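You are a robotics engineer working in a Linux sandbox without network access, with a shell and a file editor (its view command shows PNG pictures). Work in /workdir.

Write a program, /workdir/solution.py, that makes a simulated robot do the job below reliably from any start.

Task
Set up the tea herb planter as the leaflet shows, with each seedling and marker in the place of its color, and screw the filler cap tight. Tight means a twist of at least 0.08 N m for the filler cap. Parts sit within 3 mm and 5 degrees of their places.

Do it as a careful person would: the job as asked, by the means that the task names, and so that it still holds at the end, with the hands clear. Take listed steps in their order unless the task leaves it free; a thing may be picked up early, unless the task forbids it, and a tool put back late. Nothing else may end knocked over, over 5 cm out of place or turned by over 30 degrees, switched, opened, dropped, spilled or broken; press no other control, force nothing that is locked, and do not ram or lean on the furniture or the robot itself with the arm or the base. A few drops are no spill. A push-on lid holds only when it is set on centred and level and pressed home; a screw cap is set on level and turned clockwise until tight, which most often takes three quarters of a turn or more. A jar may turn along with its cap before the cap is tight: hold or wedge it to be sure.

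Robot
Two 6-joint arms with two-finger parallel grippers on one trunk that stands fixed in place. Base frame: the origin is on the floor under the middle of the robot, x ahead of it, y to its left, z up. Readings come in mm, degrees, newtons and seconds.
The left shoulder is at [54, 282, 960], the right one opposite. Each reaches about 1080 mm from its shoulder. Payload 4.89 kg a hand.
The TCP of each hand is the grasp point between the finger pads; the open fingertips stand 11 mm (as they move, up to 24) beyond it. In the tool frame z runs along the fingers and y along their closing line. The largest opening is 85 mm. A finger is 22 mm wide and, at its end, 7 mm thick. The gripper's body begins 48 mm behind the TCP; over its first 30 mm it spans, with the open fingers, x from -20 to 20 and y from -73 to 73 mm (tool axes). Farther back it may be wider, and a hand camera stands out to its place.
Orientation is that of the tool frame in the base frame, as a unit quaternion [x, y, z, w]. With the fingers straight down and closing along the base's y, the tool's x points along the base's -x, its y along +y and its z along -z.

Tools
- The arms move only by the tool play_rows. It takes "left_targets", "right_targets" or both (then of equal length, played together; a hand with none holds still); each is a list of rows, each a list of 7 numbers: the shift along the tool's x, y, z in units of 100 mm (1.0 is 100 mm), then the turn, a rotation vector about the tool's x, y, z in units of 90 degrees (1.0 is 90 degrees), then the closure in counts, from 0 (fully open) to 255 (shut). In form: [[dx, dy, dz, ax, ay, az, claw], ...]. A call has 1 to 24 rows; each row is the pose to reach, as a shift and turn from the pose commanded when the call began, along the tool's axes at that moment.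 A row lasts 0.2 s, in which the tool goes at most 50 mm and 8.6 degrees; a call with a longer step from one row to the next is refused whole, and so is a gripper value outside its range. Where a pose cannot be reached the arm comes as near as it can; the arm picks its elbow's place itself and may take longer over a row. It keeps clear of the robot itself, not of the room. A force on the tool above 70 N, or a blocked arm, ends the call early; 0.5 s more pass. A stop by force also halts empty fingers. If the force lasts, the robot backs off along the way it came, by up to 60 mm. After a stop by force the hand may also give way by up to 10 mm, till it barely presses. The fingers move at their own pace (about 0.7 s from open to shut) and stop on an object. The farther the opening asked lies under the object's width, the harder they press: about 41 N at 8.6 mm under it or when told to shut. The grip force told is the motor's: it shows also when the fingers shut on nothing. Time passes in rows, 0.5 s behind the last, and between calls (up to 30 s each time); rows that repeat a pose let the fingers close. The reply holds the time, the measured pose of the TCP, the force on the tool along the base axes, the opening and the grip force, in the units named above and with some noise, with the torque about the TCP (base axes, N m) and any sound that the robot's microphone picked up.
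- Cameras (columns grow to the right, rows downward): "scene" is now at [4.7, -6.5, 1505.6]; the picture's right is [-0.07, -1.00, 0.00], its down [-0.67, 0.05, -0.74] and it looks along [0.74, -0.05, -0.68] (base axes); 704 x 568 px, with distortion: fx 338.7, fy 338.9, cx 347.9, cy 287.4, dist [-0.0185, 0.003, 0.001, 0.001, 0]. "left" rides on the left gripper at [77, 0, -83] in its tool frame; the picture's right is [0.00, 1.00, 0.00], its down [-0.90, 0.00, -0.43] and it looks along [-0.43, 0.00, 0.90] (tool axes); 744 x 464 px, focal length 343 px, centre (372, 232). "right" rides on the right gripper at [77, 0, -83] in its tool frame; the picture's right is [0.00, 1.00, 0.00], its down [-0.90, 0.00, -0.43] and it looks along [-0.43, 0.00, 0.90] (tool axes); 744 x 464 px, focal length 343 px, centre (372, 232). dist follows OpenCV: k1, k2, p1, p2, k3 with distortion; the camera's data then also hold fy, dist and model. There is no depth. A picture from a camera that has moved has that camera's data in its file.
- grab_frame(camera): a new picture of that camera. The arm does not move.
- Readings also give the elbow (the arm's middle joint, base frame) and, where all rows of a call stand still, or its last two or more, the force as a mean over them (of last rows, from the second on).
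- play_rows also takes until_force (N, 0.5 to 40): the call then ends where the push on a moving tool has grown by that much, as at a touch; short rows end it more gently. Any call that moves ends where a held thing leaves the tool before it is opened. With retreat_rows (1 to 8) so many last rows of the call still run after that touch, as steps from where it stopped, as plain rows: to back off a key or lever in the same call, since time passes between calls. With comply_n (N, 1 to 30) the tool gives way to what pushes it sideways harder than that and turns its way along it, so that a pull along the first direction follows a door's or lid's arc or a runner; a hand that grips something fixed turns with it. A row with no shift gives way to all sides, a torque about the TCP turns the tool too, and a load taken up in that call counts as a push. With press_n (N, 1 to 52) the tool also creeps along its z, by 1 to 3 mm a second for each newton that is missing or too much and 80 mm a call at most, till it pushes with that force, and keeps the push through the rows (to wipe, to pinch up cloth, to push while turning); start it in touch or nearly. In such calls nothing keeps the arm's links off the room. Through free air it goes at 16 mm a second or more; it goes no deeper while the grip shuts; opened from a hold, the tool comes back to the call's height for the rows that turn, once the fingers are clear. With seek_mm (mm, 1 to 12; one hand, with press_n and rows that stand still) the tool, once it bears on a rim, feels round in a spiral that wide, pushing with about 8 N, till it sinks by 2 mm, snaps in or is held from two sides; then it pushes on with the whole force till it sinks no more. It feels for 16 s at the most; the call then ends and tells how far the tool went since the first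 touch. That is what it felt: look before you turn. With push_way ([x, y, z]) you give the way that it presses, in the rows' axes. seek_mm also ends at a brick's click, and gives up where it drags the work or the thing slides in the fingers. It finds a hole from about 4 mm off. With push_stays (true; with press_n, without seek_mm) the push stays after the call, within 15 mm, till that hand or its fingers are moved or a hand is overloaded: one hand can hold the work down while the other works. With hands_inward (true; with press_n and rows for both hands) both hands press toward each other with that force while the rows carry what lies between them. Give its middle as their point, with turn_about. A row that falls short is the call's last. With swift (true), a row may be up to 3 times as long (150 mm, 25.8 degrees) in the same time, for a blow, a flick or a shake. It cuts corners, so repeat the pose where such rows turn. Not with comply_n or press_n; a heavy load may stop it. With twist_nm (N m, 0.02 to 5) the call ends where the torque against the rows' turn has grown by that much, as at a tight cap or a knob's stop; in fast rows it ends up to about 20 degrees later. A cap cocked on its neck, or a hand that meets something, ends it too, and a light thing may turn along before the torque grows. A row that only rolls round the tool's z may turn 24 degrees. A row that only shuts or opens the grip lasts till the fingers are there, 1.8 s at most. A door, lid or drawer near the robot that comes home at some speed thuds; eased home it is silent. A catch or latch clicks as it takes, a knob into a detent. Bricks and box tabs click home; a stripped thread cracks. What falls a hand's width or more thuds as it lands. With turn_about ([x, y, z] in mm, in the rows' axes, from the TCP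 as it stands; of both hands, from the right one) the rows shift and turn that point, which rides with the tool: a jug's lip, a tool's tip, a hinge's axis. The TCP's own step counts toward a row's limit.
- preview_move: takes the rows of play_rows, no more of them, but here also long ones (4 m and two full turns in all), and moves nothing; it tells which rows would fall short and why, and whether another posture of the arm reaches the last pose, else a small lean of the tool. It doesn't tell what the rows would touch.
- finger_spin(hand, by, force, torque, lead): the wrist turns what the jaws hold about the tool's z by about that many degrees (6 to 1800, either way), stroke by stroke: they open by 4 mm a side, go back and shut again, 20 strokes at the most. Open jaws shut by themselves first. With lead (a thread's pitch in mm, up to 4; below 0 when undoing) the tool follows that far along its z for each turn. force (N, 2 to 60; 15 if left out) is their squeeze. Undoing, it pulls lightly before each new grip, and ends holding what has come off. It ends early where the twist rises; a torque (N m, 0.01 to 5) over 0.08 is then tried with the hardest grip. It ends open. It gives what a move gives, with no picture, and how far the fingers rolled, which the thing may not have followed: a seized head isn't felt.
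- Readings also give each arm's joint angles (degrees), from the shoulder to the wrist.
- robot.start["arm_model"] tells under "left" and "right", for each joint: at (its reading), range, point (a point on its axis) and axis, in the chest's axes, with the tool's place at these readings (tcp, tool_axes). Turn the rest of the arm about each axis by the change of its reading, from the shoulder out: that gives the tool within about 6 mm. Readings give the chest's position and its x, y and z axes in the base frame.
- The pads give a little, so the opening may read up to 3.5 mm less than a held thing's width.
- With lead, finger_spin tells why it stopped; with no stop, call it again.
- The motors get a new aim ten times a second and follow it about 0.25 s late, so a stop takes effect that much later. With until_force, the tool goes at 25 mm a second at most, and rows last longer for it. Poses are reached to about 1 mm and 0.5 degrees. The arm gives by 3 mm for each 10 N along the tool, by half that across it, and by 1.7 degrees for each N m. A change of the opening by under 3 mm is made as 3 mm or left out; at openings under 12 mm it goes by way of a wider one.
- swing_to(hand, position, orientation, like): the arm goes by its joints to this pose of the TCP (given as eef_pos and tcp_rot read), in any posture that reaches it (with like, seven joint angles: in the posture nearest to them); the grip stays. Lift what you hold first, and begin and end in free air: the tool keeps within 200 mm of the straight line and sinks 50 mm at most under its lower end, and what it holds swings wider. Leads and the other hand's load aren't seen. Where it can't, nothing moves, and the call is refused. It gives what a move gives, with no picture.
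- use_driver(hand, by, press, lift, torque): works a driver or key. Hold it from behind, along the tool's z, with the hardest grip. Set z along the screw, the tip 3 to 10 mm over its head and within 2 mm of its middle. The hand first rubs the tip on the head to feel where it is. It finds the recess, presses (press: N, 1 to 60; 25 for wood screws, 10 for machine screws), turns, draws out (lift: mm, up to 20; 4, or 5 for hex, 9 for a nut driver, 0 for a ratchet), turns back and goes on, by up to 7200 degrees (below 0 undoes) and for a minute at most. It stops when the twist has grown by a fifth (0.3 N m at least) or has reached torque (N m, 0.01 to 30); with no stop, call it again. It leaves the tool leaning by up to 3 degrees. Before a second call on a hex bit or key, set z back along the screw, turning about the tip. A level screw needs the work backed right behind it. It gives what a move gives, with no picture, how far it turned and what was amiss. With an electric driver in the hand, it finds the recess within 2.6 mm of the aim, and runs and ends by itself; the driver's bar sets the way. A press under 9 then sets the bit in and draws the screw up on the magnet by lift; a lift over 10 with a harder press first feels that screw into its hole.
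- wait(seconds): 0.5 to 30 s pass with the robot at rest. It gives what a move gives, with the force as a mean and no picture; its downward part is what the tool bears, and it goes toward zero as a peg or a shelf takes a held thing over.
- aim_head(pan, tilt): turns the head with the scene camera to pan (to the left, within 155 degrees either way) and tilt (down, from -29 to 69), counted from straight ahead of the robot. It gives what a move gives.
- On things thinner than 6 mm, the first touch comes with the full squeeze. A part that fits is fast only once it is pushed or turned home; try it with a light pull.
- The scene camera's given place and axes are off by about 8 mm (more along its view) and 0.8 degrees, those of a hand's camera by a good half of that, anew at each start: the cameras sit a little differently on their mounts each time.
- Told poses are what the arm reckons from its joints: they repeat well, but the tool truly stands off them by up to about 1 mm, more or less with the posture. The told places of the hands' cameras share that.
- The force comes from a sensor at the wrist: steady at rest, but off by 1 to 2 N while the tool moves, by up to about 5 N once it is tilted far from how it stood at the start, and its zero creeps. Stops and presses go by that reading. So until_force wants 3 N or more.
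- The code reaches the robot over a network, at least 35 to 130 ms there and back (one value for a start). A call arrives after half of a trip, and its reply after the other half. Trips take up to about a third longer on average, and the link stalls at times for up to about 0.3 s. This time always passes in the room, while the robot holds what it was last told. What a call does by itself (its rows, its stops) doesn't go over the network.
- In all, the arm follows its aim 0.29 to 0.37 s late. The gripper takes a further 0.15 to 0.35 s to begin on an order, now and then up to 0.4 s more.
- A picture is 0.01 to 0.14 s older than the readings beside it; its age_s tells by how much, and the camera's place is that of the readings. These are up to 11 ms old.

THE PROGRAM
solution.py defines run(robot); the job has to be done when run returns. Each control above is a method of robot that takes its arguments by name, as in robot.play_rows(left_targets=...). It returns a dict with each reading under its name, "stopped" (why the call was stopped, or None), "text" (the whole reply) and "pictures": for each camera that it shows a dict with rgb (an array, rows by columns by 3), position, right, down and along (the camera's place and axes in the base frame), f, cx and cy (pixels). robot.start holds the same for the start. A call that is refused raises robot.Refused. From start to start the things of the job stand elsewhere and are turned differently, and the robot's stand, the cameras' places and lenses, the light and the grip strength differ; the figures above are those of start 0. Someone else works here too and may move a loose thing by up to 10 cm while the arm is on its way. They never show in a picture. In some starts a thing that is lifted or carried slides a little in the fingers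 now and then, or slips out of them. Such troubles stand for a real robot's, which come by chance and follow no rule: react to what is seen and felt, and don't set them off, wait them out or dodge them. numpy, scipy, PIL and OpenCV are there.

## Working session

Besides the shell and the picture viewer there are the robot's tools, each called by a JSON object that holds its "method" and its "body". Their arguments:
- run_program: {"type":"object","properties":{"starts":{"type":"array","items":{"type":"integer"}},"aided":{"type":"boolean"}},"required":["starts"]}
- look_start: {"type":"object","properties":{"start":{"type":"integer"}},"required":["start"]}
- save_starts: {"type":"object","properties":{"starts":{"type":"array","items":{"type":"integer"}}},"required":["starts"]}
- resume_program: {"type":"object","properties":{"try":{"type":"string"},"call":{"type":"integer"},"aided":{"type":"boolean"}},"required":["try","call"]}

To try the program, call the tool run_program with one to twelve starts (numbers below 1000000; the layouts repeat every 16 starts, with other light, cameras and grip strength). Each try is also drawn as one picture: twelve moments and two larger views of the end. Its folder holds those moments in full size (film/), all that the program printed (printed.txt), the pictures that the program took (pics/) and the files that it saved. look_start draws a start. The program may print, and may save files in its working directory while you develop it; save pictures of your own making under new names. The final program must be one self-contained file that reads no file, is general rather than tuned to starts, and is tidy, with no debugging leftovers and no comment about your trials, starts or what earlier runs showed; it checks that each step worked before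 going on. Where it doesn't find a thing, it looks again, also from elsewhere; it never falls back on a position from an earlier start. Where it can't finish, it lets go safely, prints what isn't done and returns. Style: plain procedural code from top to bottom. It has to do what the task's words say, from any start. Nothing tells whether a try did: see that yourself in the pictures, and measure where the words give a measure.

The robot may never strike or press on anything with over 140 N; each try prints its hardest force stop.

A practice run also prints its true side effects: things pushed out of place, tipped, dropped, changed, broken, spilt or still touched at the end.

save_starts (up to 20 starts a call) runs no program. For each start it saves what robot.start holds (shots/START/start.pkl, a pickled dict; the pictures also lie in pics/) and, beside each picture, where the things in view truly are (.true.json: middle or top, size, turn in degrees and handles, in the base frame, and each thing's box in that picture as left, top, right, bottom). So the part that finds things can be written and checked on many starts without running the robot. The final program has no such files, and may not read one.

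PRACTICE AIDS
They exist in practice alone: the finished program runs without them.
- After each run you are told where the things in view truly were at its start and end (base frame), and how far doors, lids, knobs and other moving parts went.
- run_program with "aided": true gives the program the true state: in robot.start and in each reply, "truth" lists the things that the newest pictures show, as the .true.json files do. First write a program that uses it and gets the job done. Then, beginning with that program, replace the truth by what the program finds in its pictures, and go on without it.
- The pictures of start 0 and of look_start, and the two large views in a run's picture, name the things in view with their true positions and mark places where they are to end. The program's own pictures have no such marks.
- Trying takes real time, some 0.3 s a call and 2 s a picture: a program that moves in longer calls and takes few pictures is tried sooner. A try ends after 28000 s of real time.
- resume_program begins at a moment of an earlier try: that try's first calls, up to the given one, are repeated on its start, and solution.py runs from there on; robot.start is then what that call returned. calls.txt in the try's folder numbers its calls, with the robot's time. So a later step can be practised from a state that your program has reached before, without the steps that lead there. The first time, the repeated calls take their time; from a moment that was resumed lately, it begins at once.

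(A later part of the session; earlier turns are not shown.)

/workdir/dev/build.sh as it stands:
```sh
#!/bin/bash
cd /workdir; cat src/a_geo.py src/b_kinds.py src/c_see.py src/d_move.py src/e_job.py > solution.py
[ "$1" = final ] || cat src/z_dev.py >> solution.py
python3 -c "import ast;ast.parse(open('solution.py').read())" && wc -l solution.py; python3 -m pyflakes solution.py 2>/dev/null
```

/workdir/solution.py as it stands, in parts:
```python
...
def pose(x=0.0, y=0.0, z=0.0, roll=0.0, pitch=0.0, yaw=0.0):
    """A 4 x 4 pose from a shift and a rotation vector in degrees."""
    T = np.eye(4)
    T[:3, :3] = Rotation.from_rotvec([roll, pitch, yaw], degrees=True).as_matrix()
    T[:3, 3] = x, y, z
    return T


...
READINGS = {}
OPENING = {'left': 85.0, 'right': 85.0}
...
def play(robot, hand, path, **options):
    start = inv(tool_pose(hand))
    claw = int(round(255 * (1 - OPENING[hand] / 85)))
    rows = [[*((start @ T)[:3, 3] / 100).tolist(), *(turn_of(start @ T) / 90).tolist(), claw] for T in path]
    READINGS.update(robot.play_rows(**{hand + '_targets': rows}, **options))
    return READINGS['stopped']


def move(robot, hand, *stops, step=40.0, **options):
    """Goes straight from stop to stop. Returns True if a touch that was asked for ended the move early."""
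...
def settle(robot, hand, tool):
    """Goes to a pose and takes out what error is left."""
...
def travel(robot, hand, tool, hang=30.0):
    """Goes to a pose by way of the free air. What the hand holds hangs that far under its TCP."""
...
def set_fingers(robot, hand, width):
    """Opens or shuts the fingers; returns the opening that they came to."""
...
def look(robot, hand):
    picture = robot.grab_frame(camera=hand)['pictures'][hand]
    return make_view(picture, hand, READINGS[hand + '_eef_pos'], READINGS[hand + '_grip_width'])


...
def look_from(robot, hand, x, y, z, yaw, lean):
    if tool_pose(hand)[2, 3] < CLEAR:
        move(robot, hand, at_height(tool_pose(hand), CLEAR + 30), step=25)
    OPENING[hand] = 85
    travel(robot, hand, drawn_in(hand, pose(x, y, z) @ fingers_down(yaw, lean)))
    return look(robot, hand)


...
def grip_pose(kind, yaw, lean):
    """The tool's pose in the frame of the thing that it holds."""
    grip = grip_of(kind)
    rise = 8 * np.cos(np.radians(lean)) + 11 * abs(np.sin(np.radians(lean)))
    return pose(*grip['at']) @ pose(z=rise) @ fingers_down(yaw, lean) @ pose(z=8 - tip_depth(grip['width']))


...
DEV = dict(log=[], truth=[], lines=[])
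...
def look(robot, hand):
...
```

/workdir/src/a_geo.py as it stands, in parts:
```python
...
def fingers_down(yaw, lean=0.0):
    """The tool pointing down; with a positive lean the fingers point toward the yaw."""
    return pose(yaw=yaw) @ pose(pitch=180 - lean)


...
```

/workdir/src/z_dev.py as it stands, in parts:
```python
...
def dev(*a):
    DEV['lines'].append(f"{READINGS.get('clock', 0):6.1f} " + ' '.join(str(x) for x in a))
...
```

View /workdir/v/a.png

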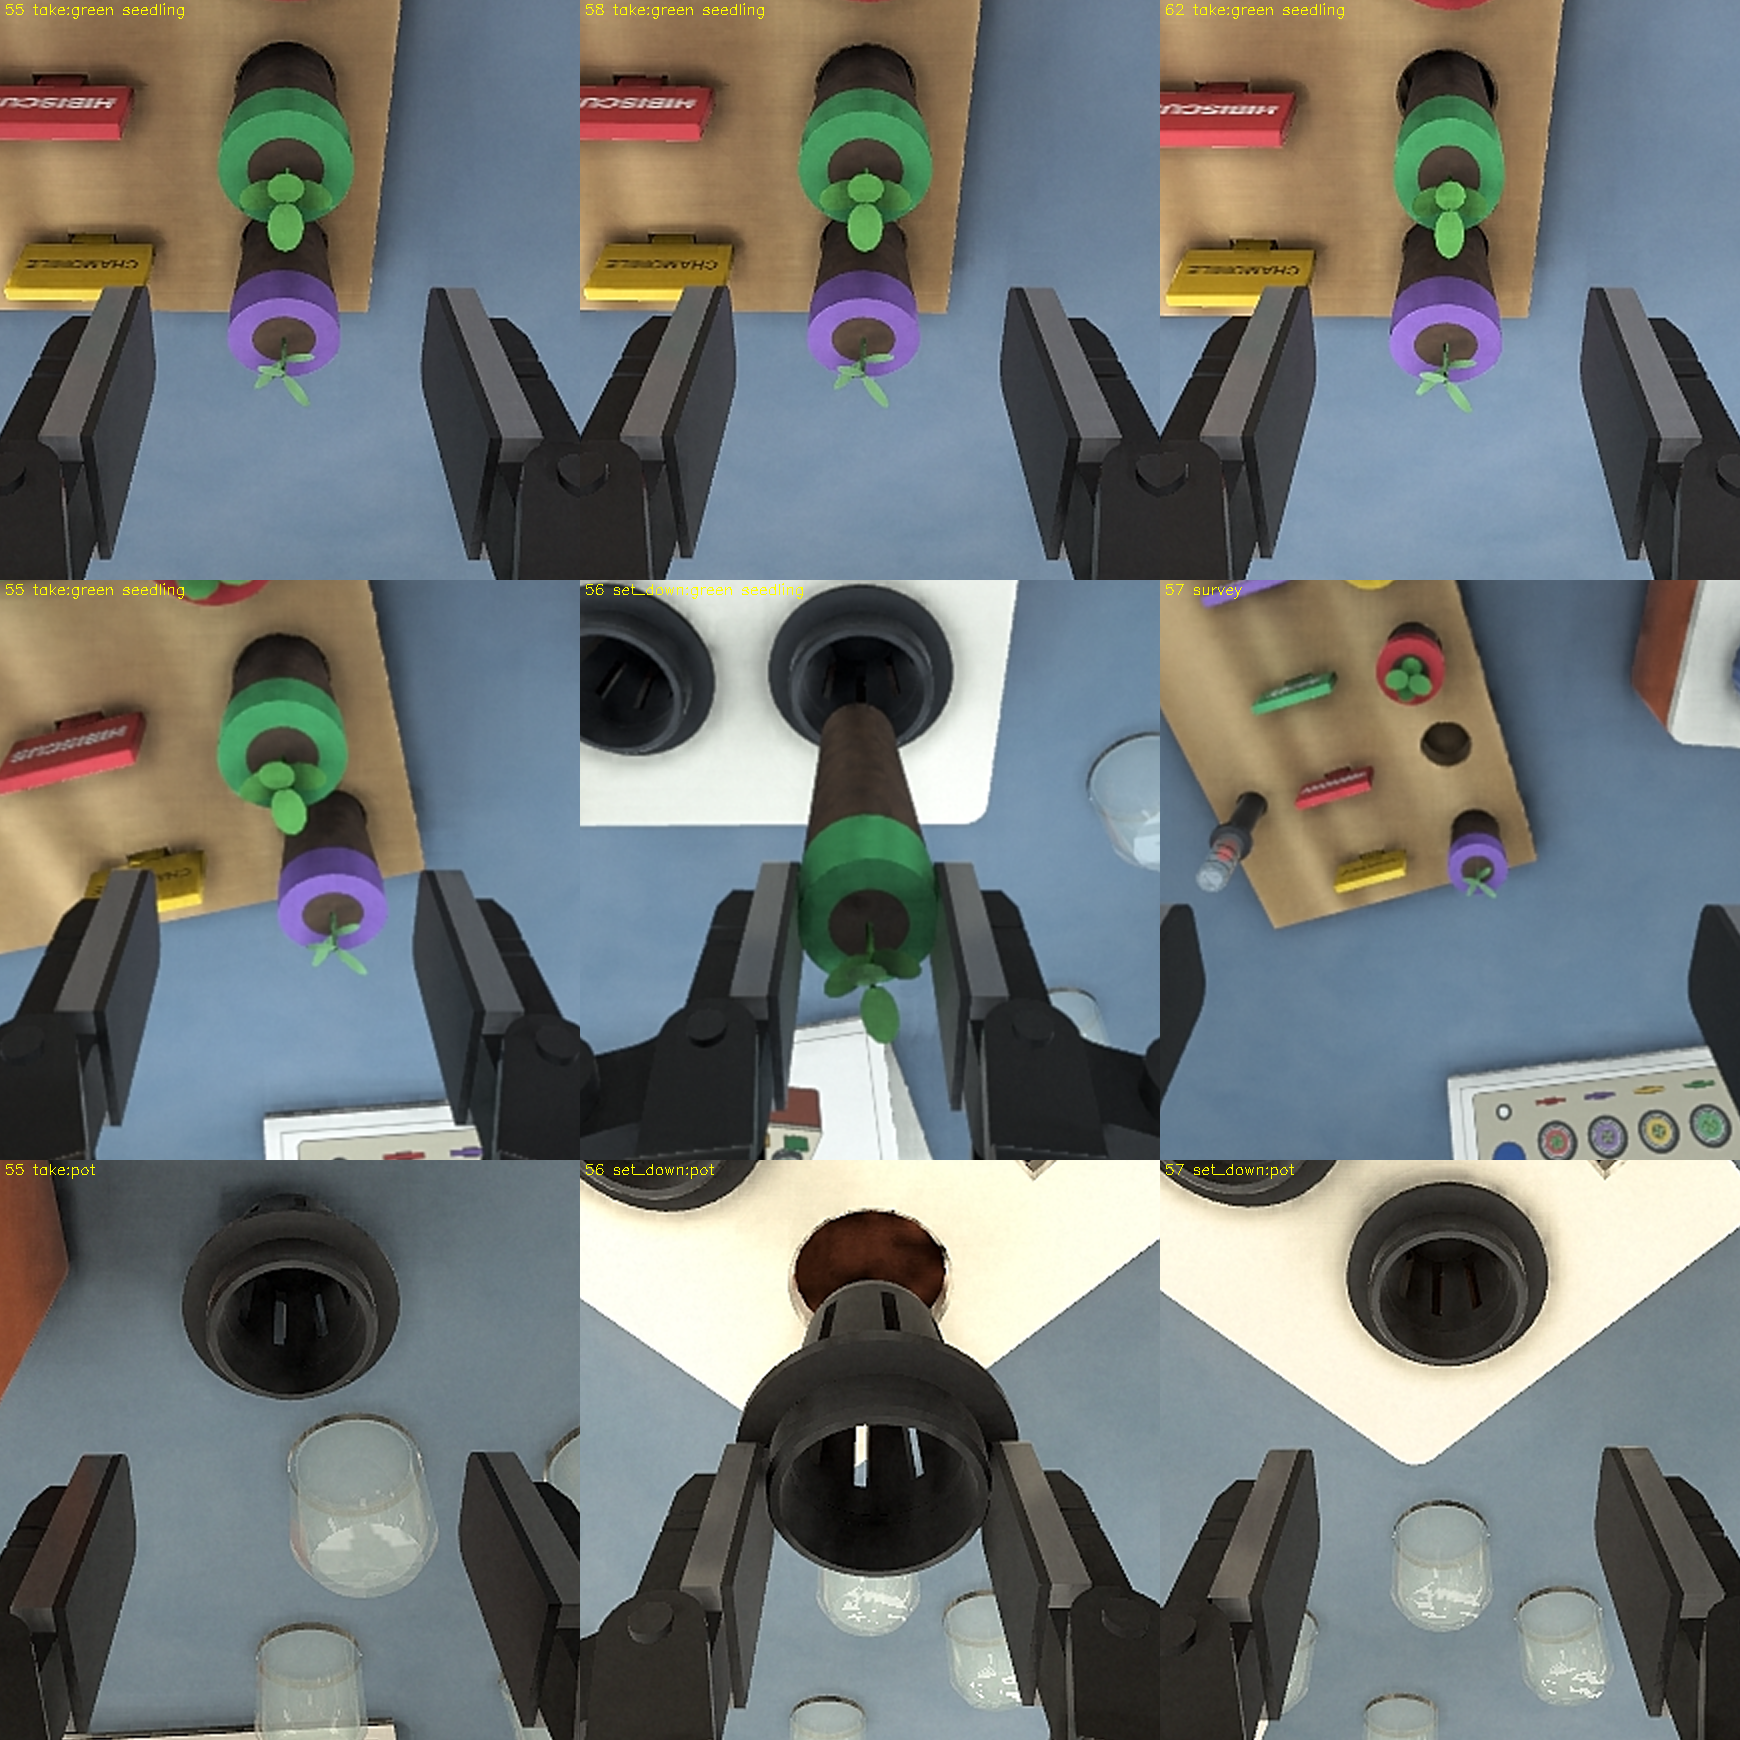

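```bash
cd /workdir; for s in 0 1 2 3; do echo $s $(grep -h "set_fingers" runs/014_start$s/trace.txt | awk '$8>1{printf "%s%s>%s:%s ", substr($3,1,1),$4,$6,$8}'); done
cat > dev/exp.sh <<'E'
#!/bin/bash
# exp.sh file: build with hooks, then replace real_run by the experiment
cd /workdir; dev/build.sh >/dev/null; cat $1 >> solution.py; python3 -m pyflakes solution.py 2>/dev/null | grep -v redefin
E
chmod +x dev/exp.sh
cat > dev/x1.py <<'E'

def real_run(robot):
    READINGS.update(robot.start)
    h = 'right'
    look_from(robot, h, 790, -350, 1030, 0, 0)
    truth = {t['name']: t for t in DEV['log'][-1]['truth']}
    for name, steps in (('chamomile', (33, 30, 27, 24, 21)), ('hibiscus', (27,)), ('mint', (34, 31, 28, 25)), ('lavender', (29, 26, 23))):
        t = truth[name + ' seedling']
        tool = pose(*t['centre'][:2], 745, yaw=t['yaw'] + 90) @ grip_pose('seedling', 0, 10 if name != 'lavender' else 20)
        set_fingers(robot, h, 44)
        travel(robot, h, pose(z=55) @ tool); move(robot, h, tool, step=10); settle(robot, h, tool)
        out = []
        for w in steps:
            OPENING[h] = w
            for _ in range(2):
                s = play(robot, h, [tool] * 2)
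                out.append(f"{'' if _ else str(w) + '>'}{READINGS[h + '_grip_width']}:{READINGS[h + '_grip_force']}{'!' if s else ''}")
        print(name[:4], ' '.join(out))
        set_fingers(robot, h, 44)
        move(robot, h, pose(z=55) @ tool, step=20)
        look(robot, h)
E
dev/exp.sh dev/x1.py
```

```text
0 r0>12.1:40.6 l0>4.0:38.0 l30>32.8:18.2 l42>44.9:19.7 l0>0.0:33.2 l36>39.2:9.1 l36>38.7:8.0 l36>39.2:9.7 l36>38.7:8.0 r24>26.0:4.4 r24>26.0:4.4 r24>26.0:4.1 r24>25.5:4.1 l44.5>48.0:13.5 l44.5>48.4:13.8 l44.5>48.4:14.5 l44.5>48.4:14.4 r0>5.3:38.5 r0>4.8:37.9 r0>5.3:38.2 r0>4.8:38.3 r10>14.1:18.3
1 r0>12.0:39.8 l0>4.0:36.6 l30>32.8:18.5 l42>46.0:22.4 l0>0.0:32.1 l36>38.4:11.1 l36>38.4:11.1 l36>38.8:12.6 l36>38.4:13.2 r24>24.0:7.9
2 r0>12.0:25.3 l0>4.0:23.2 l30>32.9:16.7 l42>45.6:17.8 l0>0.0:21.2 l36>38.9:8.2 l36>38.9:8.0 l36>39.1:8.5 l36>39.1:8.9 r24>26.4:4.4 r24>26.4:3.8 r24>26.4:4.6 r24>25.9:5.2 l44.5>48.4:11.3 l44.5>48.4:11.4 l44.5>48.4:14.1 l44.5>48.4:11.4 r0>4.8:23.3 r0>4.8:23.4 r0>5.2:23.0 r0>5.2:24.0 r10>13.9:16.1
3 r0>11.9:23.3 l0>4.1:20.7 l30>32.6:18.0 l42>45.9:17.4 l0>0.0:19.4 l36>39.1:10.9 l36>38.8:10.8 l36>39.1:9.6 l36>39.1:9.7 r24>24.5:2.0
```

{"method": "run_program", "body": {"starts": [1,3,0], "aided": true}}

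```text
start 1: the program ran to its end; ended at 88 s after 68 calls; force stops 0; side effects: herb mint broken; herb chamomile broken; herb lavender broken; picture: runs/015_start1/film.png
truly, at the start (base frame, mm): planter trough middle [941.0, -65.0, 776.0], turned -99.0 degrees; planter deck middle [744.0, -58.0, 758.0], turned -89.0 degrees; filler strainer middle [785.0, 389.0, 760.0], turned -124.0 degrees; net pot middle [705.0, 193.0, 766.0], turned -76.0 degrees; net pot middle [717.0, 287.0, 766.0], turned -77.0 degrees; net pot middle [828.0, 185.0, 766.0], turned -85.0 degrees; net pot middle [805.0, 258.0, 766.0], turned -90.0 degrees; mint seedling middle [902.0, -354.0, 784.0], turned -96.0 degrees; chamomile seedling middle [790.0, -342.0, 784.0], turned -96.0 degrees; lavender seedling middle [957.0, -359.0, 784.0], turned -96.0 degrees; hibiscus seedling middle [846.0, -348.0, 784.0], turned -96.0 degrees; seedling dome middle [903.0, 195.0, 763.0], turned -82.0 degrees; seedling dome middle [893.0, 271.0, 763.0], turned -93.0 degrees; seedling dome middle [982.0, 167.0, 763.0], turned -80.0 degrees; seedling dome middle [980.0, 297.0, 763.0], turned -117.0 degrees; mint marker middle [840.0, -411.0, 767.0], turned -96.0 degrees
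truly, at the end (base frame, mm): planter trough middle [941.0, -65.0, 776.0], turned -99.0 degrees; planter deck middle [744.0, -58.0, 758.0], turned -89.0 degrees; filler strainer middle [785.0, 389.0, 760.0], turned -124.0 degrees; net pot middle [705.0, 193.0, 766.0], turned -76.0 degrees; net pot middle [717.0, 287.0, 766.0], turned -77.0 degrees; net pot middle [828.0, 185.0, 766.0], turned -85.0 degrees; net pot middle [805.0, 258.0, 766.0], turned -90.0 degrees; mint seedling middle [902.0, -354.0, 784.0], turned -95.0 degrees; chamomile seedling middle [790.0, -342.0, 784.0], turned -96.0 degrees; lavender seedling middle [957.0, -359.0, 784.0], turned -96.0 degrees; hibiscus seedling middle [846.0, -348.0, 784.0], turned -96.0 degrees; seedling dome middle [903.0, 195.0, 763.0], turned -82.0 degrees; seedling dome middle [893.0, 271.0, 763.0], turned -93.0 degrees; seedling dome middle [982.0, 167.0, 763.0], turned -80.0 degrees; seedling dome middle [980.0, 297.0, 763.0], turned -117.0 degrees; mint marker middle [840.0, -411.0, 767.0], turned -96.0 degrees
cham 33>32.8:0.1 32.8:0.1 30>30.0:0.3 30.0:1.1 27>26.4:2.6 26.0:3.4 24>24.8:5.9 24.8:5.8 21>30.8:0.2! 20.8:5.5
hibi 27>26.0:3.2 26.0:3.1
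mint 34>33.6:0.1 33.6:0.1 31>30.8:0.1 30.8:0.0 28>27.6:1.6 27.6:1.5 25>24.8:0.0! 25.2:1.2!
lave 29>29.2:0.7 29.2:0.3 26>25.6:4.1 25.6:3.4 23>24.0:3.0! 23.6:0.5
placed 0 cpu 0

start 3: the program ran to its end; ended at 92 s after 66 calls; force stops 0; side effects: herb mint broken; herb chamomile broken; herb lavender broken; picture: runs/015_start3/film.png
truly, at the start (base frame, mm): planter trough middle [952.0, -38.0, 776.0], turned -90.0 degrees; planter deck middle [778.0, -63.0, 758.0], turned -94.0 degrees; filler strainer middle [867.0, 387.0, 760.0], turned -97.0 degrees; net pot middle [733.0, 184.0, 766.0], turned -98.0 degrees; net pot middle [724.0, 284.0, 766.0], turned -93.0 degrees; net pot middle [822.0, 193.0, 766.0], turned -89.0 degrees; net pot middle [796.0, 277.0, 766.0], turned -92.0 degrees; mint seedling middle [858.0, -349.0, 784.0], turned -72.0 degrees; chamomile seedling middle [751.0, -383.0, 784.0], turned -72.0 degrees; lavender seedling middle [911.0, -332.0, 784.0], turned -72.0 degrees; hibiscus seedling middle [804.0, -366.0, 784.0], turned -72.0 degrees; seedling dome middle [897.0, 199.0, 763.0], turned -101.0 degrees; seedling dome middle [894.0, 295.0, 763.0], turned -83.0 degrees; seedling dome middle [1074.0, 179.0, 763.0], turned -108.0 degrees; seedling dome middle [1011.0, 261.0, 763.0], turned -86.0 degrees; mint marker middle [824.0, -426.0, 767.0], turned -72.0 degrees
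truly, at the end (base frame, mm): planter trough middle [952.0, -38.0, 776.0], turned -90.0 degrees; planter deck middle [778.0, -63.0, 758.0], turned -94.0 degrees; filler strainer middle [867.0, 387.0, 760.0], turned -97.0 degrees; net pot middle [733.0, 184.0, 766.0], turned -98.0 degrees; net pot middle [724.0, 284.0, 766.0], turned -93.0 degrees; net pot middle [822.0, 193.0, 766.0], turned -89.0 degrees; net pot middle [796.0, 277.0, 766.0], turned -92.0 degrees; mint seedling middle [859.0, -349.0, 784.0], turned -72.0 degrees; chamomile seedling middle [752.0, -384.0, 784.0], turned -73.0 degrees; lavender seedling middle [912.0, -333.0, 784.0], turned -73.0 degrees; hibiscus seedling middle [804.0, -366.0, 784.0], turned -72.0 degrees; seedling dome middle [897.0, 199.0, 763.0], turned -101.0 degrees; seedling dome middle [894.0, 295.0, 763.0], turned -83.0 degrees; seedling dome middle [1074.0, 179.0, 763.0], turned -108.0 degrees; seedling dome middle [1011.0, 261.0, 763.0], turned -86.0 degrees; mint marker middle [824.0, -426.0, 767.0], turned -72.0 degrees
cham 33>33.3:0.0 33.3:0.0 30>30.3:0.9 30.3:0.4 27>27.5:1.0! 27.5:0.4 24>27.5:0.5! 24.8:1.1 21>24.8:0.0! 24.8:0.0
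hibi 27>26.5:2.1 26.5:3.3
mint 34>34.0:0.1 34.0:0.0 31>31.3:0.1 31.3:0.1 28>27.9:1.8 27.9:1.8 25>26.5:2.4! 25.8:1.1
lave 29>29.2:0.7 29.2:0.9 26>26.9:0.2! 26.9:0.6 23>25.5:0.1! 24.8:2.7
placed 0 cpu 0

start 0: the program ran to its end; ended at 85 s after 68 calls; force stops 0; side effects: none; picture: runs/015_start0/film.png
truly, at the start (base frame, mm): planter trough middle [953.0, -47.0, 776.0], turned -91.0 degrees; planter deck middle [746.0, -75.0, 758.0], turned -89.0 degrees; filler strainer middle [765.0, 356.0, 760.0], turned -127.0 degrees; net pot middle [720.0, 181.0, 766.0], turned -98.0 degrees; net pot middle [706.0, 289.0, 766.0], turned -87.0 degrees; net pot middle [800.0, 172.0, 766.0], turned -100.0 degrees; net pot middle [790.0, 263.0, 766.0], turned -92.0 degrees; mint seedling middle [840.0, -329.0, 784.0], turned -95.0 degrees; chamomile seedling middle [728.0, -319.0, 784.0], turned -95.0 degrees; lavender seedling middle [895.0, -333.0, 784.0], turned -95.0 degrees; hibiscus seedling middle [784.0, -324.0, 784.0], turned -95.0 degrees; seedling dome middle [891.0, 197.0, 763.0], turned -98.0 degrees; seedling dome middle [891.0, 294.0, 763.0], turned -85.0 degrees; seedling dome middle [1013.0, 182.0, 763.0], turned -112.0 degrees; seedling dome middle [1034.0, 302.0, 763.0], turned -89.0 degrees; mint marker middle [779.0, -387.0, 767.0], turned -95.0 degrees
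truly, at the end (base frame, mm): planter trough middle [953.0, -47.0, 776.0], turned -91.0 degrees; planter deck middle [746.0, -75.0, 758.0], turned -89.0 degrees; filler strainer middle [765.0, 356.0, 760.0], turned -127.0 degrees; net pot middle [720.0, 181.0, 766.0], turned -98.0 degrees; net pot middle [706.0, 289.0, 766.0], turned -87.0 degrees; net pot middle [800.0, 172.0, 766.0], turned -100.0 degrees; net pot middle [790.0, 263.0, 766.0], turned -92.0 degrees; mint seedling middle [840.0, -329.0, 784.0], turned -94.0 degrees; chamomile seedling middle [728.0, -319.0, 784.0], turned -95.0 degrees; lavender seedling middle [895.0, -333.0, 784.0], turned -94.0 degrees; hibiscus seedling middle [784.0, -324.0, 784.0], turned -95.0 degrees; seedling dome middle [891.0, 197.0, 763.0], turned -98.0 degrees; seedling dome middle [891.0, 294.0, 763.0], turned -85.0 degrees; seedling dome middle [1013.0, 182.0, 763.0], turned -112.0 degrees; seedling dome middle [1034.0, 302.0, 763.0], turned -89.0 degrees; mint marker middle [779.0, -387.0, 767.0], turned -95.0 degrees
cham 33>32.8:0.1 32.8:0.0 30>29.9:0.5 29.9:0.1 27>27.5:1.9 27.5:1.7 24>25.5:4.7 25.5:5.7 21>23.5:8.1 23.5:8.8
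hibi 27>27.5:1.4 27.5:1.9
mint 34>34.3:0.1 34.3:0.0 31>31.7:0.0 31.7:0.1 28>27.3:2.1 27.3:1.9 25>26.0:3.6 26.0:3.9
lave 29>28.8:1.1 28.8:0.7 26>26.8:3.0 26.8:2.7 23>24.9:6.1 24.9:6.5
placed 0 cpu 0
```

```bash
cd /workdir
cat > dev/x2.py <<'E'

def real_run(robot):
    READINGS.update(robot.start)
    h = 'right'
    look_from(robot, h, 790, -350, 1030, 0, 0)
    truth = {t['name']: t for t in DEV['log'][-1]['truth']}
    for name, w in (('chamomile', 29.7), ('hibiscus', 29), ('mint', 28.3), ('lavender', 27.7)):
        t = truth[name + ' seedling']
        T = pose(*t['centre'][:2], 745, yaw=t['yaw'] + 90)
        tool = T @ grip_pose('seedling', 0, 10 if name != 'lavender' else 20)
        set_fingers(robot, h, 44)
        travel(robot, h, pose(z=55) @ tool); move(robot, h, tool, step=10); settle(robot, h, tool)
        out = []
        OPENING[h] = w
        for _ in range(2):
            s = play(robot, h, [tool] * 2)
            out.append(f"{'' if _ else str(w) + '>'}{READINGS[h + '_grip_width']}:{READINGS[h + '_grip_force']}{'!' if s else ''}")
        travel(robot, h, pose(740, -60, 960) @ fingers_down(40, 10), 76)
        travel(robot, h, pose(z=60) @ tool, 76)
        look(robot, h)
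        u = [u for u in DEV['log'][-1]['truth'] if u['name'] == t['name']]
        print(name[:4], ' '.join(out), READINGS[h + '_grip_width'], u and (np.array(u[0]['centre']) - t['centre'] - [0, 0, 60], u[0]['tilt']))
        move(robot, h, tool, step=4, until_force=4)
        set_fingers(robot, h, 44)
        move(robot, h, pose(z=55) @ tool, step=20)
E
dev/exp.sh dev/x2.py
```

```text
(no output)
```

{"method": "run_program", "body": {"starts": [3,4,5,6,7,8], "aided": true}}

```text
start 3: the program ran to its end; ended at 127 s after 76 calls; force stops 0; side effects: none; picture: runs/016_start3/film.png
truly, at the start (base frame, mm): planter trough middle [952.0, -38.0, 776.0], turned -90.0 degrees; planter deck middle [778.0, -63.0, 758.0], turned -94.0 degrees; filler strainer middle [867.0, 387.0, 760.0], turned -97.0 degrees; net pot middle [733.0, 184.0, 766.0], turned -98.0 degrees; net pot middle [724.0, 284.0, 766.0], turned -93.0 degrees; net pot middle [822.0, 193.0, 766.0], turned -89.0 degrees; net pot middle [796.0, 277.0, 766.0], turned -92.0 degrees; mint seedling middle [858.0, -349.0, 784.0], turned -72.0 degrees; chamomile seedling middle [751.0, -383.0, 784.0], turned -72.0 degrees; lavender seedling middle [911.0, -332.0, 784.0], turned -72.0 degrees; hibiscus seedling middle [804.0, -366.0, 784.0], turned -72.0 degrees; seedling dome middle [897.0, 199.0, 763.0], turned -101.0 degrees; seedling dome middle [894.0, 295.0, 763.0], turned -83.0 degrees; seedling dome middle [1074.0, 179.0, 763.0], turned -108.0 degrees; seedling dome middle [1011.0, 261.0, 763.0], turned -86.0 degrees; mint marker middle [824.0, -426.0, 767.0], turned -72.0 degrees
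truly, at the end (base frame, mm): planter trough middle [952.0, -38.0, 776.0], turned -90.0 degrees; planter deck middle [778.0, -63.0, 758.0], turned -94.0 degrees; filler strainer middle [867.0, 387.0, 760.0], turned -97.0 degrees; net pot middle [733.0, 184.0, 766.0], turned -98.0 degrees; net pot middle [724.0, 284.0, 766.0], turned -93.0 degrees; net pot middle [822.0, 193.0, 766.0], turned -89.0 degrees; net pot middle [796.0, 277.0, 766.0], turned -92.0 degrees; mint seedling middle [858.0, -349.0, 784.0], turned -72.0 degrees; chamomile seedling middle [751.0, -383.0, 784.0], turned -72.0 degrees; lavender seedling middle [912.0, -332.0, 784.0], turned -72.0 degrees; hibiscus seedling middle [805.0, -366.0, 784.0], turned -72.0 degrees; seedling dome middle [897.0, 199.0, 763.0], turned -101.0 degrees; seedling dome middle [894.0, 295.0, 763.0], turned -83.0 degrees; seedling dome middle [1074.0, 179.0, 763.0], turned -108.0 degrees; seedling dome middle [1011.0, 261.0, 763.0], turned -86.0 degrees; mint marker middle [824.0, -426.0, 767.0], turned -72.0 degrees
cham 29.7>30.3:0.9 30.3:1.0 30.3 (array([0., 0., 1.]), 1)
hibi 29>26.5:16.5 28.9:0.2! 28.9 (array([1., 1., 0.]), 1)
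mint 28.3>28.6:0.7 28.6:1.0 28.6 (array([0., 1., 1.]), 0)
lave 27.7>27.9:1.1 27.9:1.2 27.9 (array([0., 0., 0.]), 1)
placed 0 cpu 1

start 4: the program ran to its end; ended at 120 s after 78 calls; force stops 0; side effects: none; picture: runs/016_start4/film.png
truly, at the start (base frame, mm): planter trough middle [964.0, -69.0, 776.0], turned -101.0 degrees; planter deck middle [751.0, -72.0, 758.0], turned -85.0 degrees; filler strainer middle [799.0, 328.0, 760.0], turned -92.0 degrees; net pot middle [701.0, 175.0, 766.0], turned -85.0 degrees; net pot middle [716.0, 280.0, 766.0], turned -74.0 degrees; net pot middle [783.0, 176.0, 766.0], turned -57.0 degrees; net pot middle [831.0, 257.0, 766.0], turned -89.0 degrees; mint seedling middle [849.0, -341.0, 784.0], turned -100.0 degrees; chamomile seedling middle [738.0, -322.0, 784.0], turned -100.0 degrees; lavender seedling middle [904.0, -351.0, 784.0], turned -100.0 degrees; hibiscus seedling middle [794.0, -332.0, 784.0], turned -100.0 degrees; seedling dome middle [901.0, 199.0, 763.0], turned -96.0 degrees; seedling dome middle [905.0, 273.0, 763.0], turned -86.0 degrees; seedling dome middle [1006.0, 172.0, 763.0], turned -78.0 degrees; seedling dome middle [1030.0, 265.0, 763.0], turned -56.0 degrees; mint marker middle [783.0, -394.0, 767.0], turned -100.0 degrees
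truly, at the end (base frame, mm): planter trough middle [964.0, -69.0, 776.0], turned -101.0 degrees; planter deck middle [751.0, -72.0, 758.0], turned -85.0 degrees; filler strainer middle [799.0, 328.0, 760.0], turned -92.0 degrees; net pot middle [701.0, 175.0, 766.0], turned -85.0 degrees; net pot middle [716.0, 280.0, 766.0], turned -74.0 degrees; net pot middle [783.0, 176.0, 766.0], turned -57.0 degrees; net pot middle [831.0, 257.0, 766.0], turned -89.0 degrees; mint seedling middle [849.0, -342.0, 784.0], turned -100.0 degrees; chamomile seedling middle [738.0, -323.0, 784.0], turned -100.0 degrees; lavender seedling middle [904.0, -352.0, 784.0], turned -99.0 degrees; hibiscus seedling middle [794.0, -332.0, 784.0], turned -99.0 degrees; seedling dome middle [901.0, 199.0, 763.0], turned -96.0 degrees; seedling dome middle [905.0, 273.0, 763.0], turned -86.0 degrees; seedling dome middle [1006.0, 172.0, 763.0], turned -78.0 degrees; seedling dome middle [1030.0, 265.0, 763.0], turned -56.0 degrees; mint marker middle [783.0, -394.0, 767.0], turned -100.0 degrees
cham 29.7>29.6:0.2 29.6:0.0 29.6 (array([0., 0., 0.]), 0)
hibi 29>29.2:0.0 29.2:0.0! 29.6 (array([-1.,  1., -1.]), 0)
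mint 28.3>27.9:7.9 30.0:1.6! 28.8 (array([-1.,  0.,  2.]), 1)
lave 27.7>27.5:0.8 23.5:0.1! 27.9 (array([  0.,  -1., -60.]), 0)
placed 0 cpu 0

start 5: the program ran to its end; ended at 134 s after 77 calls; force stops 0; side effects: none; picture: runs/016_start5/film.png
truly, at the start (base frame, mm): planter trough middle [943.0, -57.0, 776.0], turned -84.0 degrees; planter deck middle [754.0, -63.0, 758.0], turned -88.0 degrees; filler strainer middle [808.0, 384.0, 760.0], turned -102.0 degrees; net pot middle [729.0, 193.0, 766.0], turned -106.0 degrees; net pot middle [733.0, 304.0, 766.0], turned -88.0 degrees; net pot middle [810.0, 183.0, 766.0], turned -84.0 degrees; net pot middle [808.0, 276.0, 766.0], turned -89.0 degrees; mint seedling middle [929.0, -381.0, 784.0], turned -128.0 degrees; chamomile seedling middle [840.0, -312.0, 784.0], turned -128.0 degrees; lavender seedling middle [973.0, -415.0, 784.0], turned -128.0 degrees; hibiscus seedling middle [884.0, -347.0, 784.0], turned -128.0 degrees; seedling dome middle [885.0, 181.0, 763.0], turned -90.0 degrees; seedling dome middle [880.0, 286.0, 763.0], turned -96.0 degrees; seedling dome middle [986.0, 184.0, 763.0], turned -66.0 degrees; seedling dome middle [964.0, 258.0, 763.0], turned -86.0 degrees; mint marker middle [846.0, -396.0, 767.0], turned -128.0 degrees
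truly, at the end (base frame, mm): planter trough middle [943.0, -57.0, 776.0], turned -84.0 degrees; planter deck middle [754.0, -63.0, 758.0], turned -88.0 degrees; filler strainer middle [808.0, 384.0, 760.0], turned -102.0 degrees; net pot middle [729.0, 193.0, 766.0], turned -106.0 degrees; net pot middle [733.0, 304.0, 766.0], turned -88.0 degrees; net pot middle [810.0, 183.0, 766.0], turned -84.0 degrees; net pot middle [808.0, 276.0, 766.0], turned -89.0 degrees; mint seedling middle [929.0, -381.0, 784.0], turned -127.0 degrees; chamomile seedling middle [841.0, -312.0, 784.0], turned -127.0 degrees; lavender seedling middle [973.0, -415.0, 784.0], turned -128.0 degrees; hibiscus seedling middle [884.0, -347.0, 784.0], turned -127.0 degrees; seedling dome middle [885.0, 181.0, 763.0], turned -90.0 degrees; seedling dome middle [880.0, 286.0, 763.0], turned -96.0 degrees; seedling dome middle [986.0, 184.0, 763.0], turned -66.0 degrees; seedling dome middle [964.0, 258.0, 763.0], turned -86.0 degrees; mint marker middle [846.0, -396.0, 767.0], turned -128.0 degrees
cham 29.7>30.4:0.4 30.4:0.5 30.4 (array([1., 1., 1.]), 1)
hibi 29>26.1:13.3 29.3:0.1! 29.6 (array([0., 1., 1.]), 1)
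mint 28.3>29.3:1.3 29.3:1.4 29.3 (array([1., 0., 1.]), 1)
lave 27.7>28.7:1.7 28.4:0.9 28.4 (array([ 0., -1.,  1.]), 1)
placed 0 cpu 1

start 6: the program ran to its end; ended at 125 s after 78 calls; force stops 0; side effects: none; picture: runs/016_start6/film.png
truly, at the start (base frame, mm): planter trough middle [964.0, -39.0, 776.0], turned -94.0 degrees; planter deck middle [756.0, -99.0, 758.0], turned -95.0 degrees; filler strainer middle [784.0, 351.0, 760.0], turned -96.0 degrees; net pot middle [704.0, 143.0, 766.0], turned -107.0 degrees; net pot middle [729.0, 284.0, 766.0], turned -82.0 degrees; net pot middle [810.0, 181.0, 766.0], turned -60.0 degrees; net pot middle [813.0, 274.0, 766.0], turned -88.0 degrees; mint seedling middle [922.0, -366.0, 784.0], turned -104.0 degrees; chamomile seedling middle [813.0, -338.0, 784.0], turned -104.0 degrees; lavender seedling middle [976.0, -379.0, 784.0], turned -104.0 degrees; hibiscus seedling middle [867.0, -352.0, 784.0], turned -104.0 degrees; seedling dome middle [893.0, 201.0, 763.0], turned -81.0 degrees; seedling dome middle [899.0, 272.0, 763.0], turned -86.0 degrees; seedling dome middle [1023.0, 199.0, 763.0], turned -107.0 degrees; seedling dome middle [1053.0, 275.0, 763.0], turned -82.0 degrees; mint marker middle [852.0, -413.0, 767.0], turned -104.0 degrees
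truly, at the end (base frame, mm): planter trough middle [964.0, -39.0, 776.0], turned -94.0 degrees; planter deck middle [756.0, -99.0, 758.0], turned -95.0 degrees; filler strainer middle [784.0, 351.0, 760.0], turned -96.0 degrees; net pot middle [704.0, 143.0, 766.0], turned -107.0 degrees; net pot middle [729.0, 284.0, 766.0], turned -82.0 degrees; net pot middle [810.0, 181.0, 766.0], turned -60.0 degrees; net pot middle [813.0, 274.0, 766.0], turned -88.0 degrees; mint seedling middle [922.0, -365.0, 784.0], turned -104.0 degrees; chamomile seedling middle [814.0, -337.0, 784.0], turned -104.0 degrees; lavender seedling middle [977.0, -380.0, 784.0], turned -104.0 degrees; hibiscus seedling middle [868.0, -352.0, 784.0], turned -104.0 degrees; seedling dome middle [893.0, 201.0, 763.0], turned -81.0 degrees; seedling dome middle [899.0, 272.0, 763.0], turned -86.0 degrees; seedling dome middle [1023.0, 199.0, 763.0], turned -107.0 degrees; seedling dome middle [1053.0, 275.0, 763.0], turned -82.0 degrees; mint marker middle [852.0, -413.0, 767.0], turned -104.0 degrees
cham 29.7>29.7:0.9 29.7:0.3 29.7 (array([0., 0., 1.]), 1)
hibi 29>27.6:1.1 27.6:1.2 27.6 (array([0., 1., 0.]), 1)
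mint 28.3>27.3:1.3 27.3:1.9 27.3 (array([-1.,  0.,  1.]), 0)
lave 27.7>26.7:2.7 26.7:2.4 26.7 (array([ 1.,  0., -1.]), 2)
placed 0 cpu 0

start 7: the program ran to its end; ended at 121 s after 78 calls; force stops 0; side effects: none; picture: runs/016_start7/film.png
truly, at the start (base frame, mm): planter trough middle [959.0, -74.0, 776.0], turned -86.0 degrees; planter deck middle [766.0, -63.0, 758.0], turned -90.0 degrees; filler strainer middle [937.0, 408.0, 760.0], turned -90.0 degrees; net pot middle [699.0, 199.0, 766.0], turned -88.0 degrees; net pot middle [733.0, 276.0, 766.0], turned -97.0 degrees; net pot middle [780.0, 175.0, 766.0], turned -104.0 degrees; net pot middle [810.0, 273.0, 766.0], turned -90.0 degrees; mint seedling middle [845.0, -314.0, 784.0], turned -92.0 degrees; chamomile seedling middle [733.0, -309.0, 784.0], turned -92.0 degrees; lavender seedling middle [900.0, -316.0, 784.0], turned -92.0 degrees; hibiscus seedling middle [789.0, -311.0, 784.0], turned -92.0 degrees; seedling dome middle [897.0, 157.0, 763.0], turned -76.0 degrees; seedling dome middle [888.0, 242.0, 763.0], turned -87.0 degrees; seedling dome middle [1071.0, 189.0, 763.0], turned -94.0 degrees; seedling dome middle [888.0, 325.0, 763.0], turned -111.0 degrees; mint marker middle [786.0, -374.0, 767.0], turned -92.0 degrees
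truly, at the end (base frame, mm): planter trough middle [959.0, -74.0, 776.0], turned -86.0 degrees; planter deck middle [766.0, -63.0, 758.0], turned -90.0 degrees; filler strainer middle [937.0, 408.0, 760.0], turned -90.0 degrees; net pot middle [699.0, 199.0, 766.0], turned -88.0 degrees; net pot middle [733.0, 276.0, 766.0], turned -97.0 degrees; net pot middle [780.0, 175.0, 766.0], turned -104.0 degrees; net pot middle [810.0, 273.0, 766.0], turned -90.0 degrees; mint seedling middle [844.0, -314.0, 784.0], turned -92.0 degrees; chamomile seedling middle [732.0, -309.0, 784.0], turned -92.0 degrees; lavender seedling middle [901.0, -317.0, 784.0], turned -93.0 degrees; hibiscus seedling middle [789.0, -311.0, 784.0], turned -93.0 degrees; seedling dome middle [897.0, 157.0, 763.0], turned -76.0 degrees; seedling dome middle [888.0, 242.0, 763.0], turned -87.0 degrees; seedling dome middle [1071.0, 189.0, 763.0], turned -94.0 degrees; seedling dome middle [888.0, 325.0, 763.0], turned -111.0 degrees; mint marker middle [786.0, -374.0, 767.0], turned -92.0 degrees
cham 29.7>29.7:0.3 29.7:0.8 29.7 (array([-1.,  0.,  0.]), 1)
hibi 29>28.7:1.2 29.0:1.1 28.7 (array([0., 0., 0.]), 1)
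mint 28.3>27.7:1.5 27.7:1.8 27.7 (array([0., 0., 1.]), 0)
lave 27.7>28.4:1.3 28.4:1.1 28.4 (array([1., 1., 1.]), 1)
placed 0 cpu 0

start 8: the program ran to its end; ended at 125 s after 78 calls; force stops 0; side effects: none; picture: runs/016_start8/film.png
truly, at the start (base frame, mm): planter trough middle [960.0, -59.0, 776.0], turned -82.0 degrees; planter deck middle [766.0, -69.0, 758.0], turned -85.0 degrees; filler strainer middle [719.0, 355.0, 760.0], turned -74.0 degrees; net pot middle [733.0, 171.0, 766.0], turned -103.0 degrees; net pot middle [726.0, 273.0, 766.0], turned -78.0 degrees; net pot middle [810.0, 188.0, 766.0], turned -90.0 degrees; net pot middle [803.0, 281.0, 766.0], turned -92.0 degrees; mint seedling middle [847.0, -331.0, 784.0], turned -96.0 degrees; chamomile seedling middle [736.0, -319.0, 784.0], turned -96.0 degrees; lavender seedling middle [903.0, -337.0, 784.0], turned -96.0 degrees; hibiscus seedling middle [791.0, -325.0, 784.0], turned -96.0 degrees; seedling dome middle [882.0, 192.0, 763.0], turned -98.0 degrees; seedling dome middle [886.0, 275.0, 763.0], turned -88.0 degrees; seedling dome middle [1064.0, 198.0, 763.0], turned -101.0 degrees; seedling dome middle [957.0, 285.0, 763.0], turned -94.0 degrees; mint marker middle [784.0, -388.0, 767.0], turned -96.0 degrees
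truly, at the end (base frame, mm): planter trough middle [960.0, -59.0, 776.0], turned -82.0 degrees; planter deck middle [766.0, -69.0, 758.0], turned -85.0 degrees; filler strainer middle [719.0, 355.0, 760.0], turned -74.0 degrees; net pot middle [733.0, 171.0, 766.0], turned -103.0 degrees; net pot middle [726.0, 273.0, 766.0], turned -78.0 degrees; net pot middle [810.0, 188.0, 766.0], turned -90.0 degrees; net pot middle [803.0, 281.0, 766.0], turned -92.0 degrees; mint seedling middle [847.0, -331.0, 784.0], turned -96.0 degrees; chamomile seedling middle [735.0, -320.0, 784.0], turned -96.0 degrees; lavender seedling middle [902.0, -337.0, 784.0], turned -96.0 degrees; hibiscus seedling middle [792.0, -325.0, 784.0], turned -96.0 degrees; seedling dome middle [882.0, 192.0, 763.0], turned -98.0 degrees; seedling dome middle [886.0, 275.0, 763.0], turned -88.0 degrees; seedling dome middle [1064.0, 198.0, 763.0], turned -101.0 degrees; seedling dome middle [957.0, 285.0, 763.0], turned -94.0 degrees; mint marker middle [784.0, -388.0, 767.0], turned -96.0 degrees
cham 29.7>30.1:0.9 30.1:0.8 30.1 (array([-1.,  0.,  0.]), 1)
hibi 29>29.1:1.0 29.1:1.3 29.1 (array([0., 0., 1.]), 0)
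mint 28.3>28.8:1.4 28.8:1.0 28.8 (array([1., 0., 1.]), 0)
lave 27.7>28.2:1.3 28.2:1.6 28.2 (array([0., 0., 0.]), 0)
placed 0 cpu 0
```

```bash
cd /workdir; cat > dev/x3.py <<'E'

def real_run(robot):
    READINGS.update(robot.start)
    h = 'right'
    look_from(robot, h, 790, -350, 1030, 0, 0)
    truth = {t['name']: t for t in DEV['log'][-1]['truth']}
    for name, ws in (('chamomile', (29.7, 29, 28.3)), ('hibiscus', (29.7, 29, 28.3)), ('mint', (29.7, 29, 28.3))):
        t = truth[name + ' seedling']
        T = pose(*t['centre'][:2], 745, yaw=t['yaw'] + 90)
        tool = T @ grip_pose('seedling', 0, 10 if name != 'lavender' else 20)
        set_fingers(robot, h, 44)
        travel(robot, h, pose(z=55) @ tool); move(robot, h, tool, step=10); settle(robot, h, tool)
        for w in ws:
            OPENING[h] = w
            s = play(robot, h, [tool])
            out = [f"{READINGS[h + '_grip_width']}:{READINGS[h + '_grip_force']}{'!' if s else ''}"]
            t0 = READINGS['clock']
            for _ in range(14):
                r = robot.preview_move(right_targets=[[0, 0, 0, 0, 0, 0, 170]])
                if h + '_grip_width' not in r: r = robot.grab_frame(camera=h)
                out.append(f"{r[h + '_grip_width']}:{r[h + '_grip_force']}")
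            dev(name[:4], w, 'dt', round(r['clock'] - t0, 2), ' '.join(out))
            set_fingers(robot, h, 44)
        move(robot, h, pose(z=55) @ tool, step=20)
E
dev/exp.sh dev/x3.py
```

```text
(no output)
```

{"method": "run_program", "body": {"starts": [4,5], "aided": true}}

```text
start 4: the program ran to its end; ended at 14 s after 12 calls; force stops 0; side effects: herb chamomile is still touched; picture: runs/017_start4/film.png
truly, at the start (base frame, mm): planter trough middle [964.0, -69.0, 776.0], turned -101.0 degrees; planter deck middle [751.0, -72.0, 758.0], turned -85.0 degrees; filler strainer middle [799.0, 328.0, 760.0], turned -92.0 degrees; net pot middle [701.0, 175.0, 766.0], turned -85.0 degrees; net pot middle [716.0, 280.0, 766.0], turned -74.0 degrees; net pot middle [783.0, 176.0, 766.0], turned -57.0 degrees; net pot middle [831.0, 257.0, 766.0], turned -89.0 degrees; mint seedling middle [849.0, -341.0, 784.0], turned -100.0 degrees; chamomile seedling middle [738.0, -322.0, 784.0], turned -100.0 degrees; lavender seedling middle [904.0, -351.0, 784.0], turned -100.0 degrees; hibiscus seedling middle [794.0, -332.0, 784.0], turned -100.0 degrees; seedling dome middle [901.0, 199.0, 763.0], turned -96.0 degrees; seedling dome middle [905.0, 273.0, 763.0], turned -86.0 degrees; seedling dome middle [1006.0, 172.0, 763.0], turned -78.0 degrees; seedling dome middle [1030.0, 265.0, 763.0], turned -56.0 degrees; mint marker middle [783.0, -394.0, 767.0], turned -100.0 degrees
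truly, at the end (base frame, mm): planter trough middle [964.0, -69.0, 776.0], turned -101.0 degrees; planter deck middle [751.0, -72.0, 758.0], turned -85.0 degrees; filler strainer middle [799.0, 328.0, 760.0], turned -92.0 degrees; net pot middle [701.0, 175.0, 766.0], turned -85.0 degrees; net pot middle [716.0, 280.0, 766.0], turned -74.0 degrees; net pot middle [783.0, 176.0, 766.0], turned -57.0 degrees; net pot middle [831.0, 257.0, 766.0], turned -89.0 degrees; mint seedling middle [849.0, -341.0, 784.0], turned -100.0 degrees; chamomile seedling middle [738.0, -322.0, 784.0], turned -100.0 degrees; lavender seedling middle [904.0, -351.0, 784.0], turned -100.0 degrees; hibiscus seedling middle [794.0, -332.0, 784.0], turned -100.0 degrees; seedling dome middle [901.0, 199.0, 763.0], turned -96.0 degrees; seedling dome middle [905.0, 273.0, 763.0], turned -86.0 degrees; seedling dome middle [1006.0, 172.0, 763.0], turned -78.0 degrees; seedling dome middle [1030.0, 265.0, 763.0], turned -56.0 degrees; mint marker middle [783.0, -394.0, 767.0], turned -100.0 degrees
Traceback (most recent call last):
  File "solution.py", line 908, in run
    real_run(robot)
    ~~~~~~~~^^^^^^^
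  File "solution.py", line 933, in real_run
    out.append(f"{r[h + '_grip_width']}:{r[h + '_grip_force']}")
                  ~^^^^^^^^^^^^^^^^^^^
KeyError: 'right_grip_width'

placed 0 cpu 0

start 5: the program ran to its end; ended at 16 s after 12 calls; force stops 0; side effects: herb chamomile is still touched; picture: runs/017_start5/film.png
truly, at the start (base frame, mm): planter trough middle [943.0, -57.0, 776.0], turned -84.0 degrees; planter deck middle [754.0, -63.0, 758.0], turned -88.0 degrees; filler strainer middle [808.0, 384.0, 760.0], turned -102.0 degrees; net pot middle [729.0, 193.0, 766.0], turned -106.0 degrees; net pot middle [733.0, 304.0, 766.0], turned -88.0 degrees; net pot middle [810.0, 183.0, 766.0], turned -84.0 degrees; net pot middle [808.0, 276.0, 766.0], turned -89.0 degrees; mint seedling middle [929.0, -381.0, 784.0], turned -128.0 degrees; chamomile seedling middle [840.0, -312.0, 784.0], turned -128.0 degrees; lavender seedling middle [973.0, -415.0, 784.0], turned -128.0 degrees; hibiscus seedling middle [884.0, -347.0, 784.0], turned -128.0 degrees; seedling dome middle [885.0, 181.0, 763.0], turned -90.0 degrees; seedling dome middle [880.0, 286.0, 763.0], turned -96.0 degrees; seedling dome middle [986.0, 184.0, 763.0], turned -66.0 degrees; seedling dome middle [964.0, 258.0, 763.0], turned -86.0 degrees; mint marker middle [846.0, -396.0, 767.0], turned -128.0 degrees
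truly, at the end (base frame, mm): planter trough middle [943.0, -57.0, 776.0], turned -84.0 degrees; planter deck middle [754.0, -63.0, 758.0], turned -88.0 degrees; filler strainer middle [808.0, 384.0, 760.0], turned -102.0 degrees; net pot middle [729.0, 193.0, 766.0], turned -106.0 degrees; net pot middle [733.0, 304.0, 766.0], turned -88.0 degrees; net pot middle [810.0, 183.0, 766.0], turned -84.0 degrees; net pot middle [808.0, 276.0, 766.0], turned -89.0 degrees; mint seedling middle [929.0, -381.0, 784.0], turned -128.0 degrees; chamomile seedling middle [840.0, -312.0, 784.0], turned -128.0 degrees; hibiscus seedling middle [884.0, -347.0, 784.0], turned -128.0 degrees; seedling dome middle [885.0, 181.0, 763.0], turned -90.0 degrees; seedling dome middle [880.0, 286.0, 763.0], turned -96.0 degrees; seedling dome middle [986.0, 184.0, 763.0], turned -66.0 degrees; seedling dome middle [964.0, 258.0, 763.0], turned -86.0 degrees; mint marker middle [846.0, -396.0, 767.0], turned -128.0 degrees; chamomile marker middle [934.0, -465.0, 767.0], turned -128.0 degrees
Traceback (most recent call last):
  File "solution.py", line 908, in run
    real_run(robot)
    ~~~~~~~~^^^^^^^
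  File "solution.py", line 933, in real_run
    out.append(f"{r[h + '_grip_width']}:{r[h + '_grip_force']}")
                  ~^^^^^^^^^^^^^^^^^^^
KeyError: 'right_grip_width'

placed 0 cpu 0
```

```bash
cd /workdir; grep -h " dt " runs/017_start*/trace.txt
```

```text
(no output)
```

```bash
cd /workdir; python3 - <<'E'
s=open('dev/x3.py').read()
s=s.replace("range(14)","range(8)").replace("""                r = robot.preview_move(right_targets=[[0, 0, 0, 0, 0, 0, 170]])
                if h + '_grip_width' not in r: r = robot.grab_frame(camera=h)
""","""                r = robot.wait(seconds=0.5)
""").replace("""            set_fingers(robot, h, 44)
        move""","""            if len(set(o.split(':')[0] for o in out)) > 2:
                for _ in range(3): look(robot, h)
            set_fingers(robot, h, 44)
        move""")
open('dev/x3.py','w').write(s)
E
dev/exp.sh dev/x3.py
```

```text
(no output)
```

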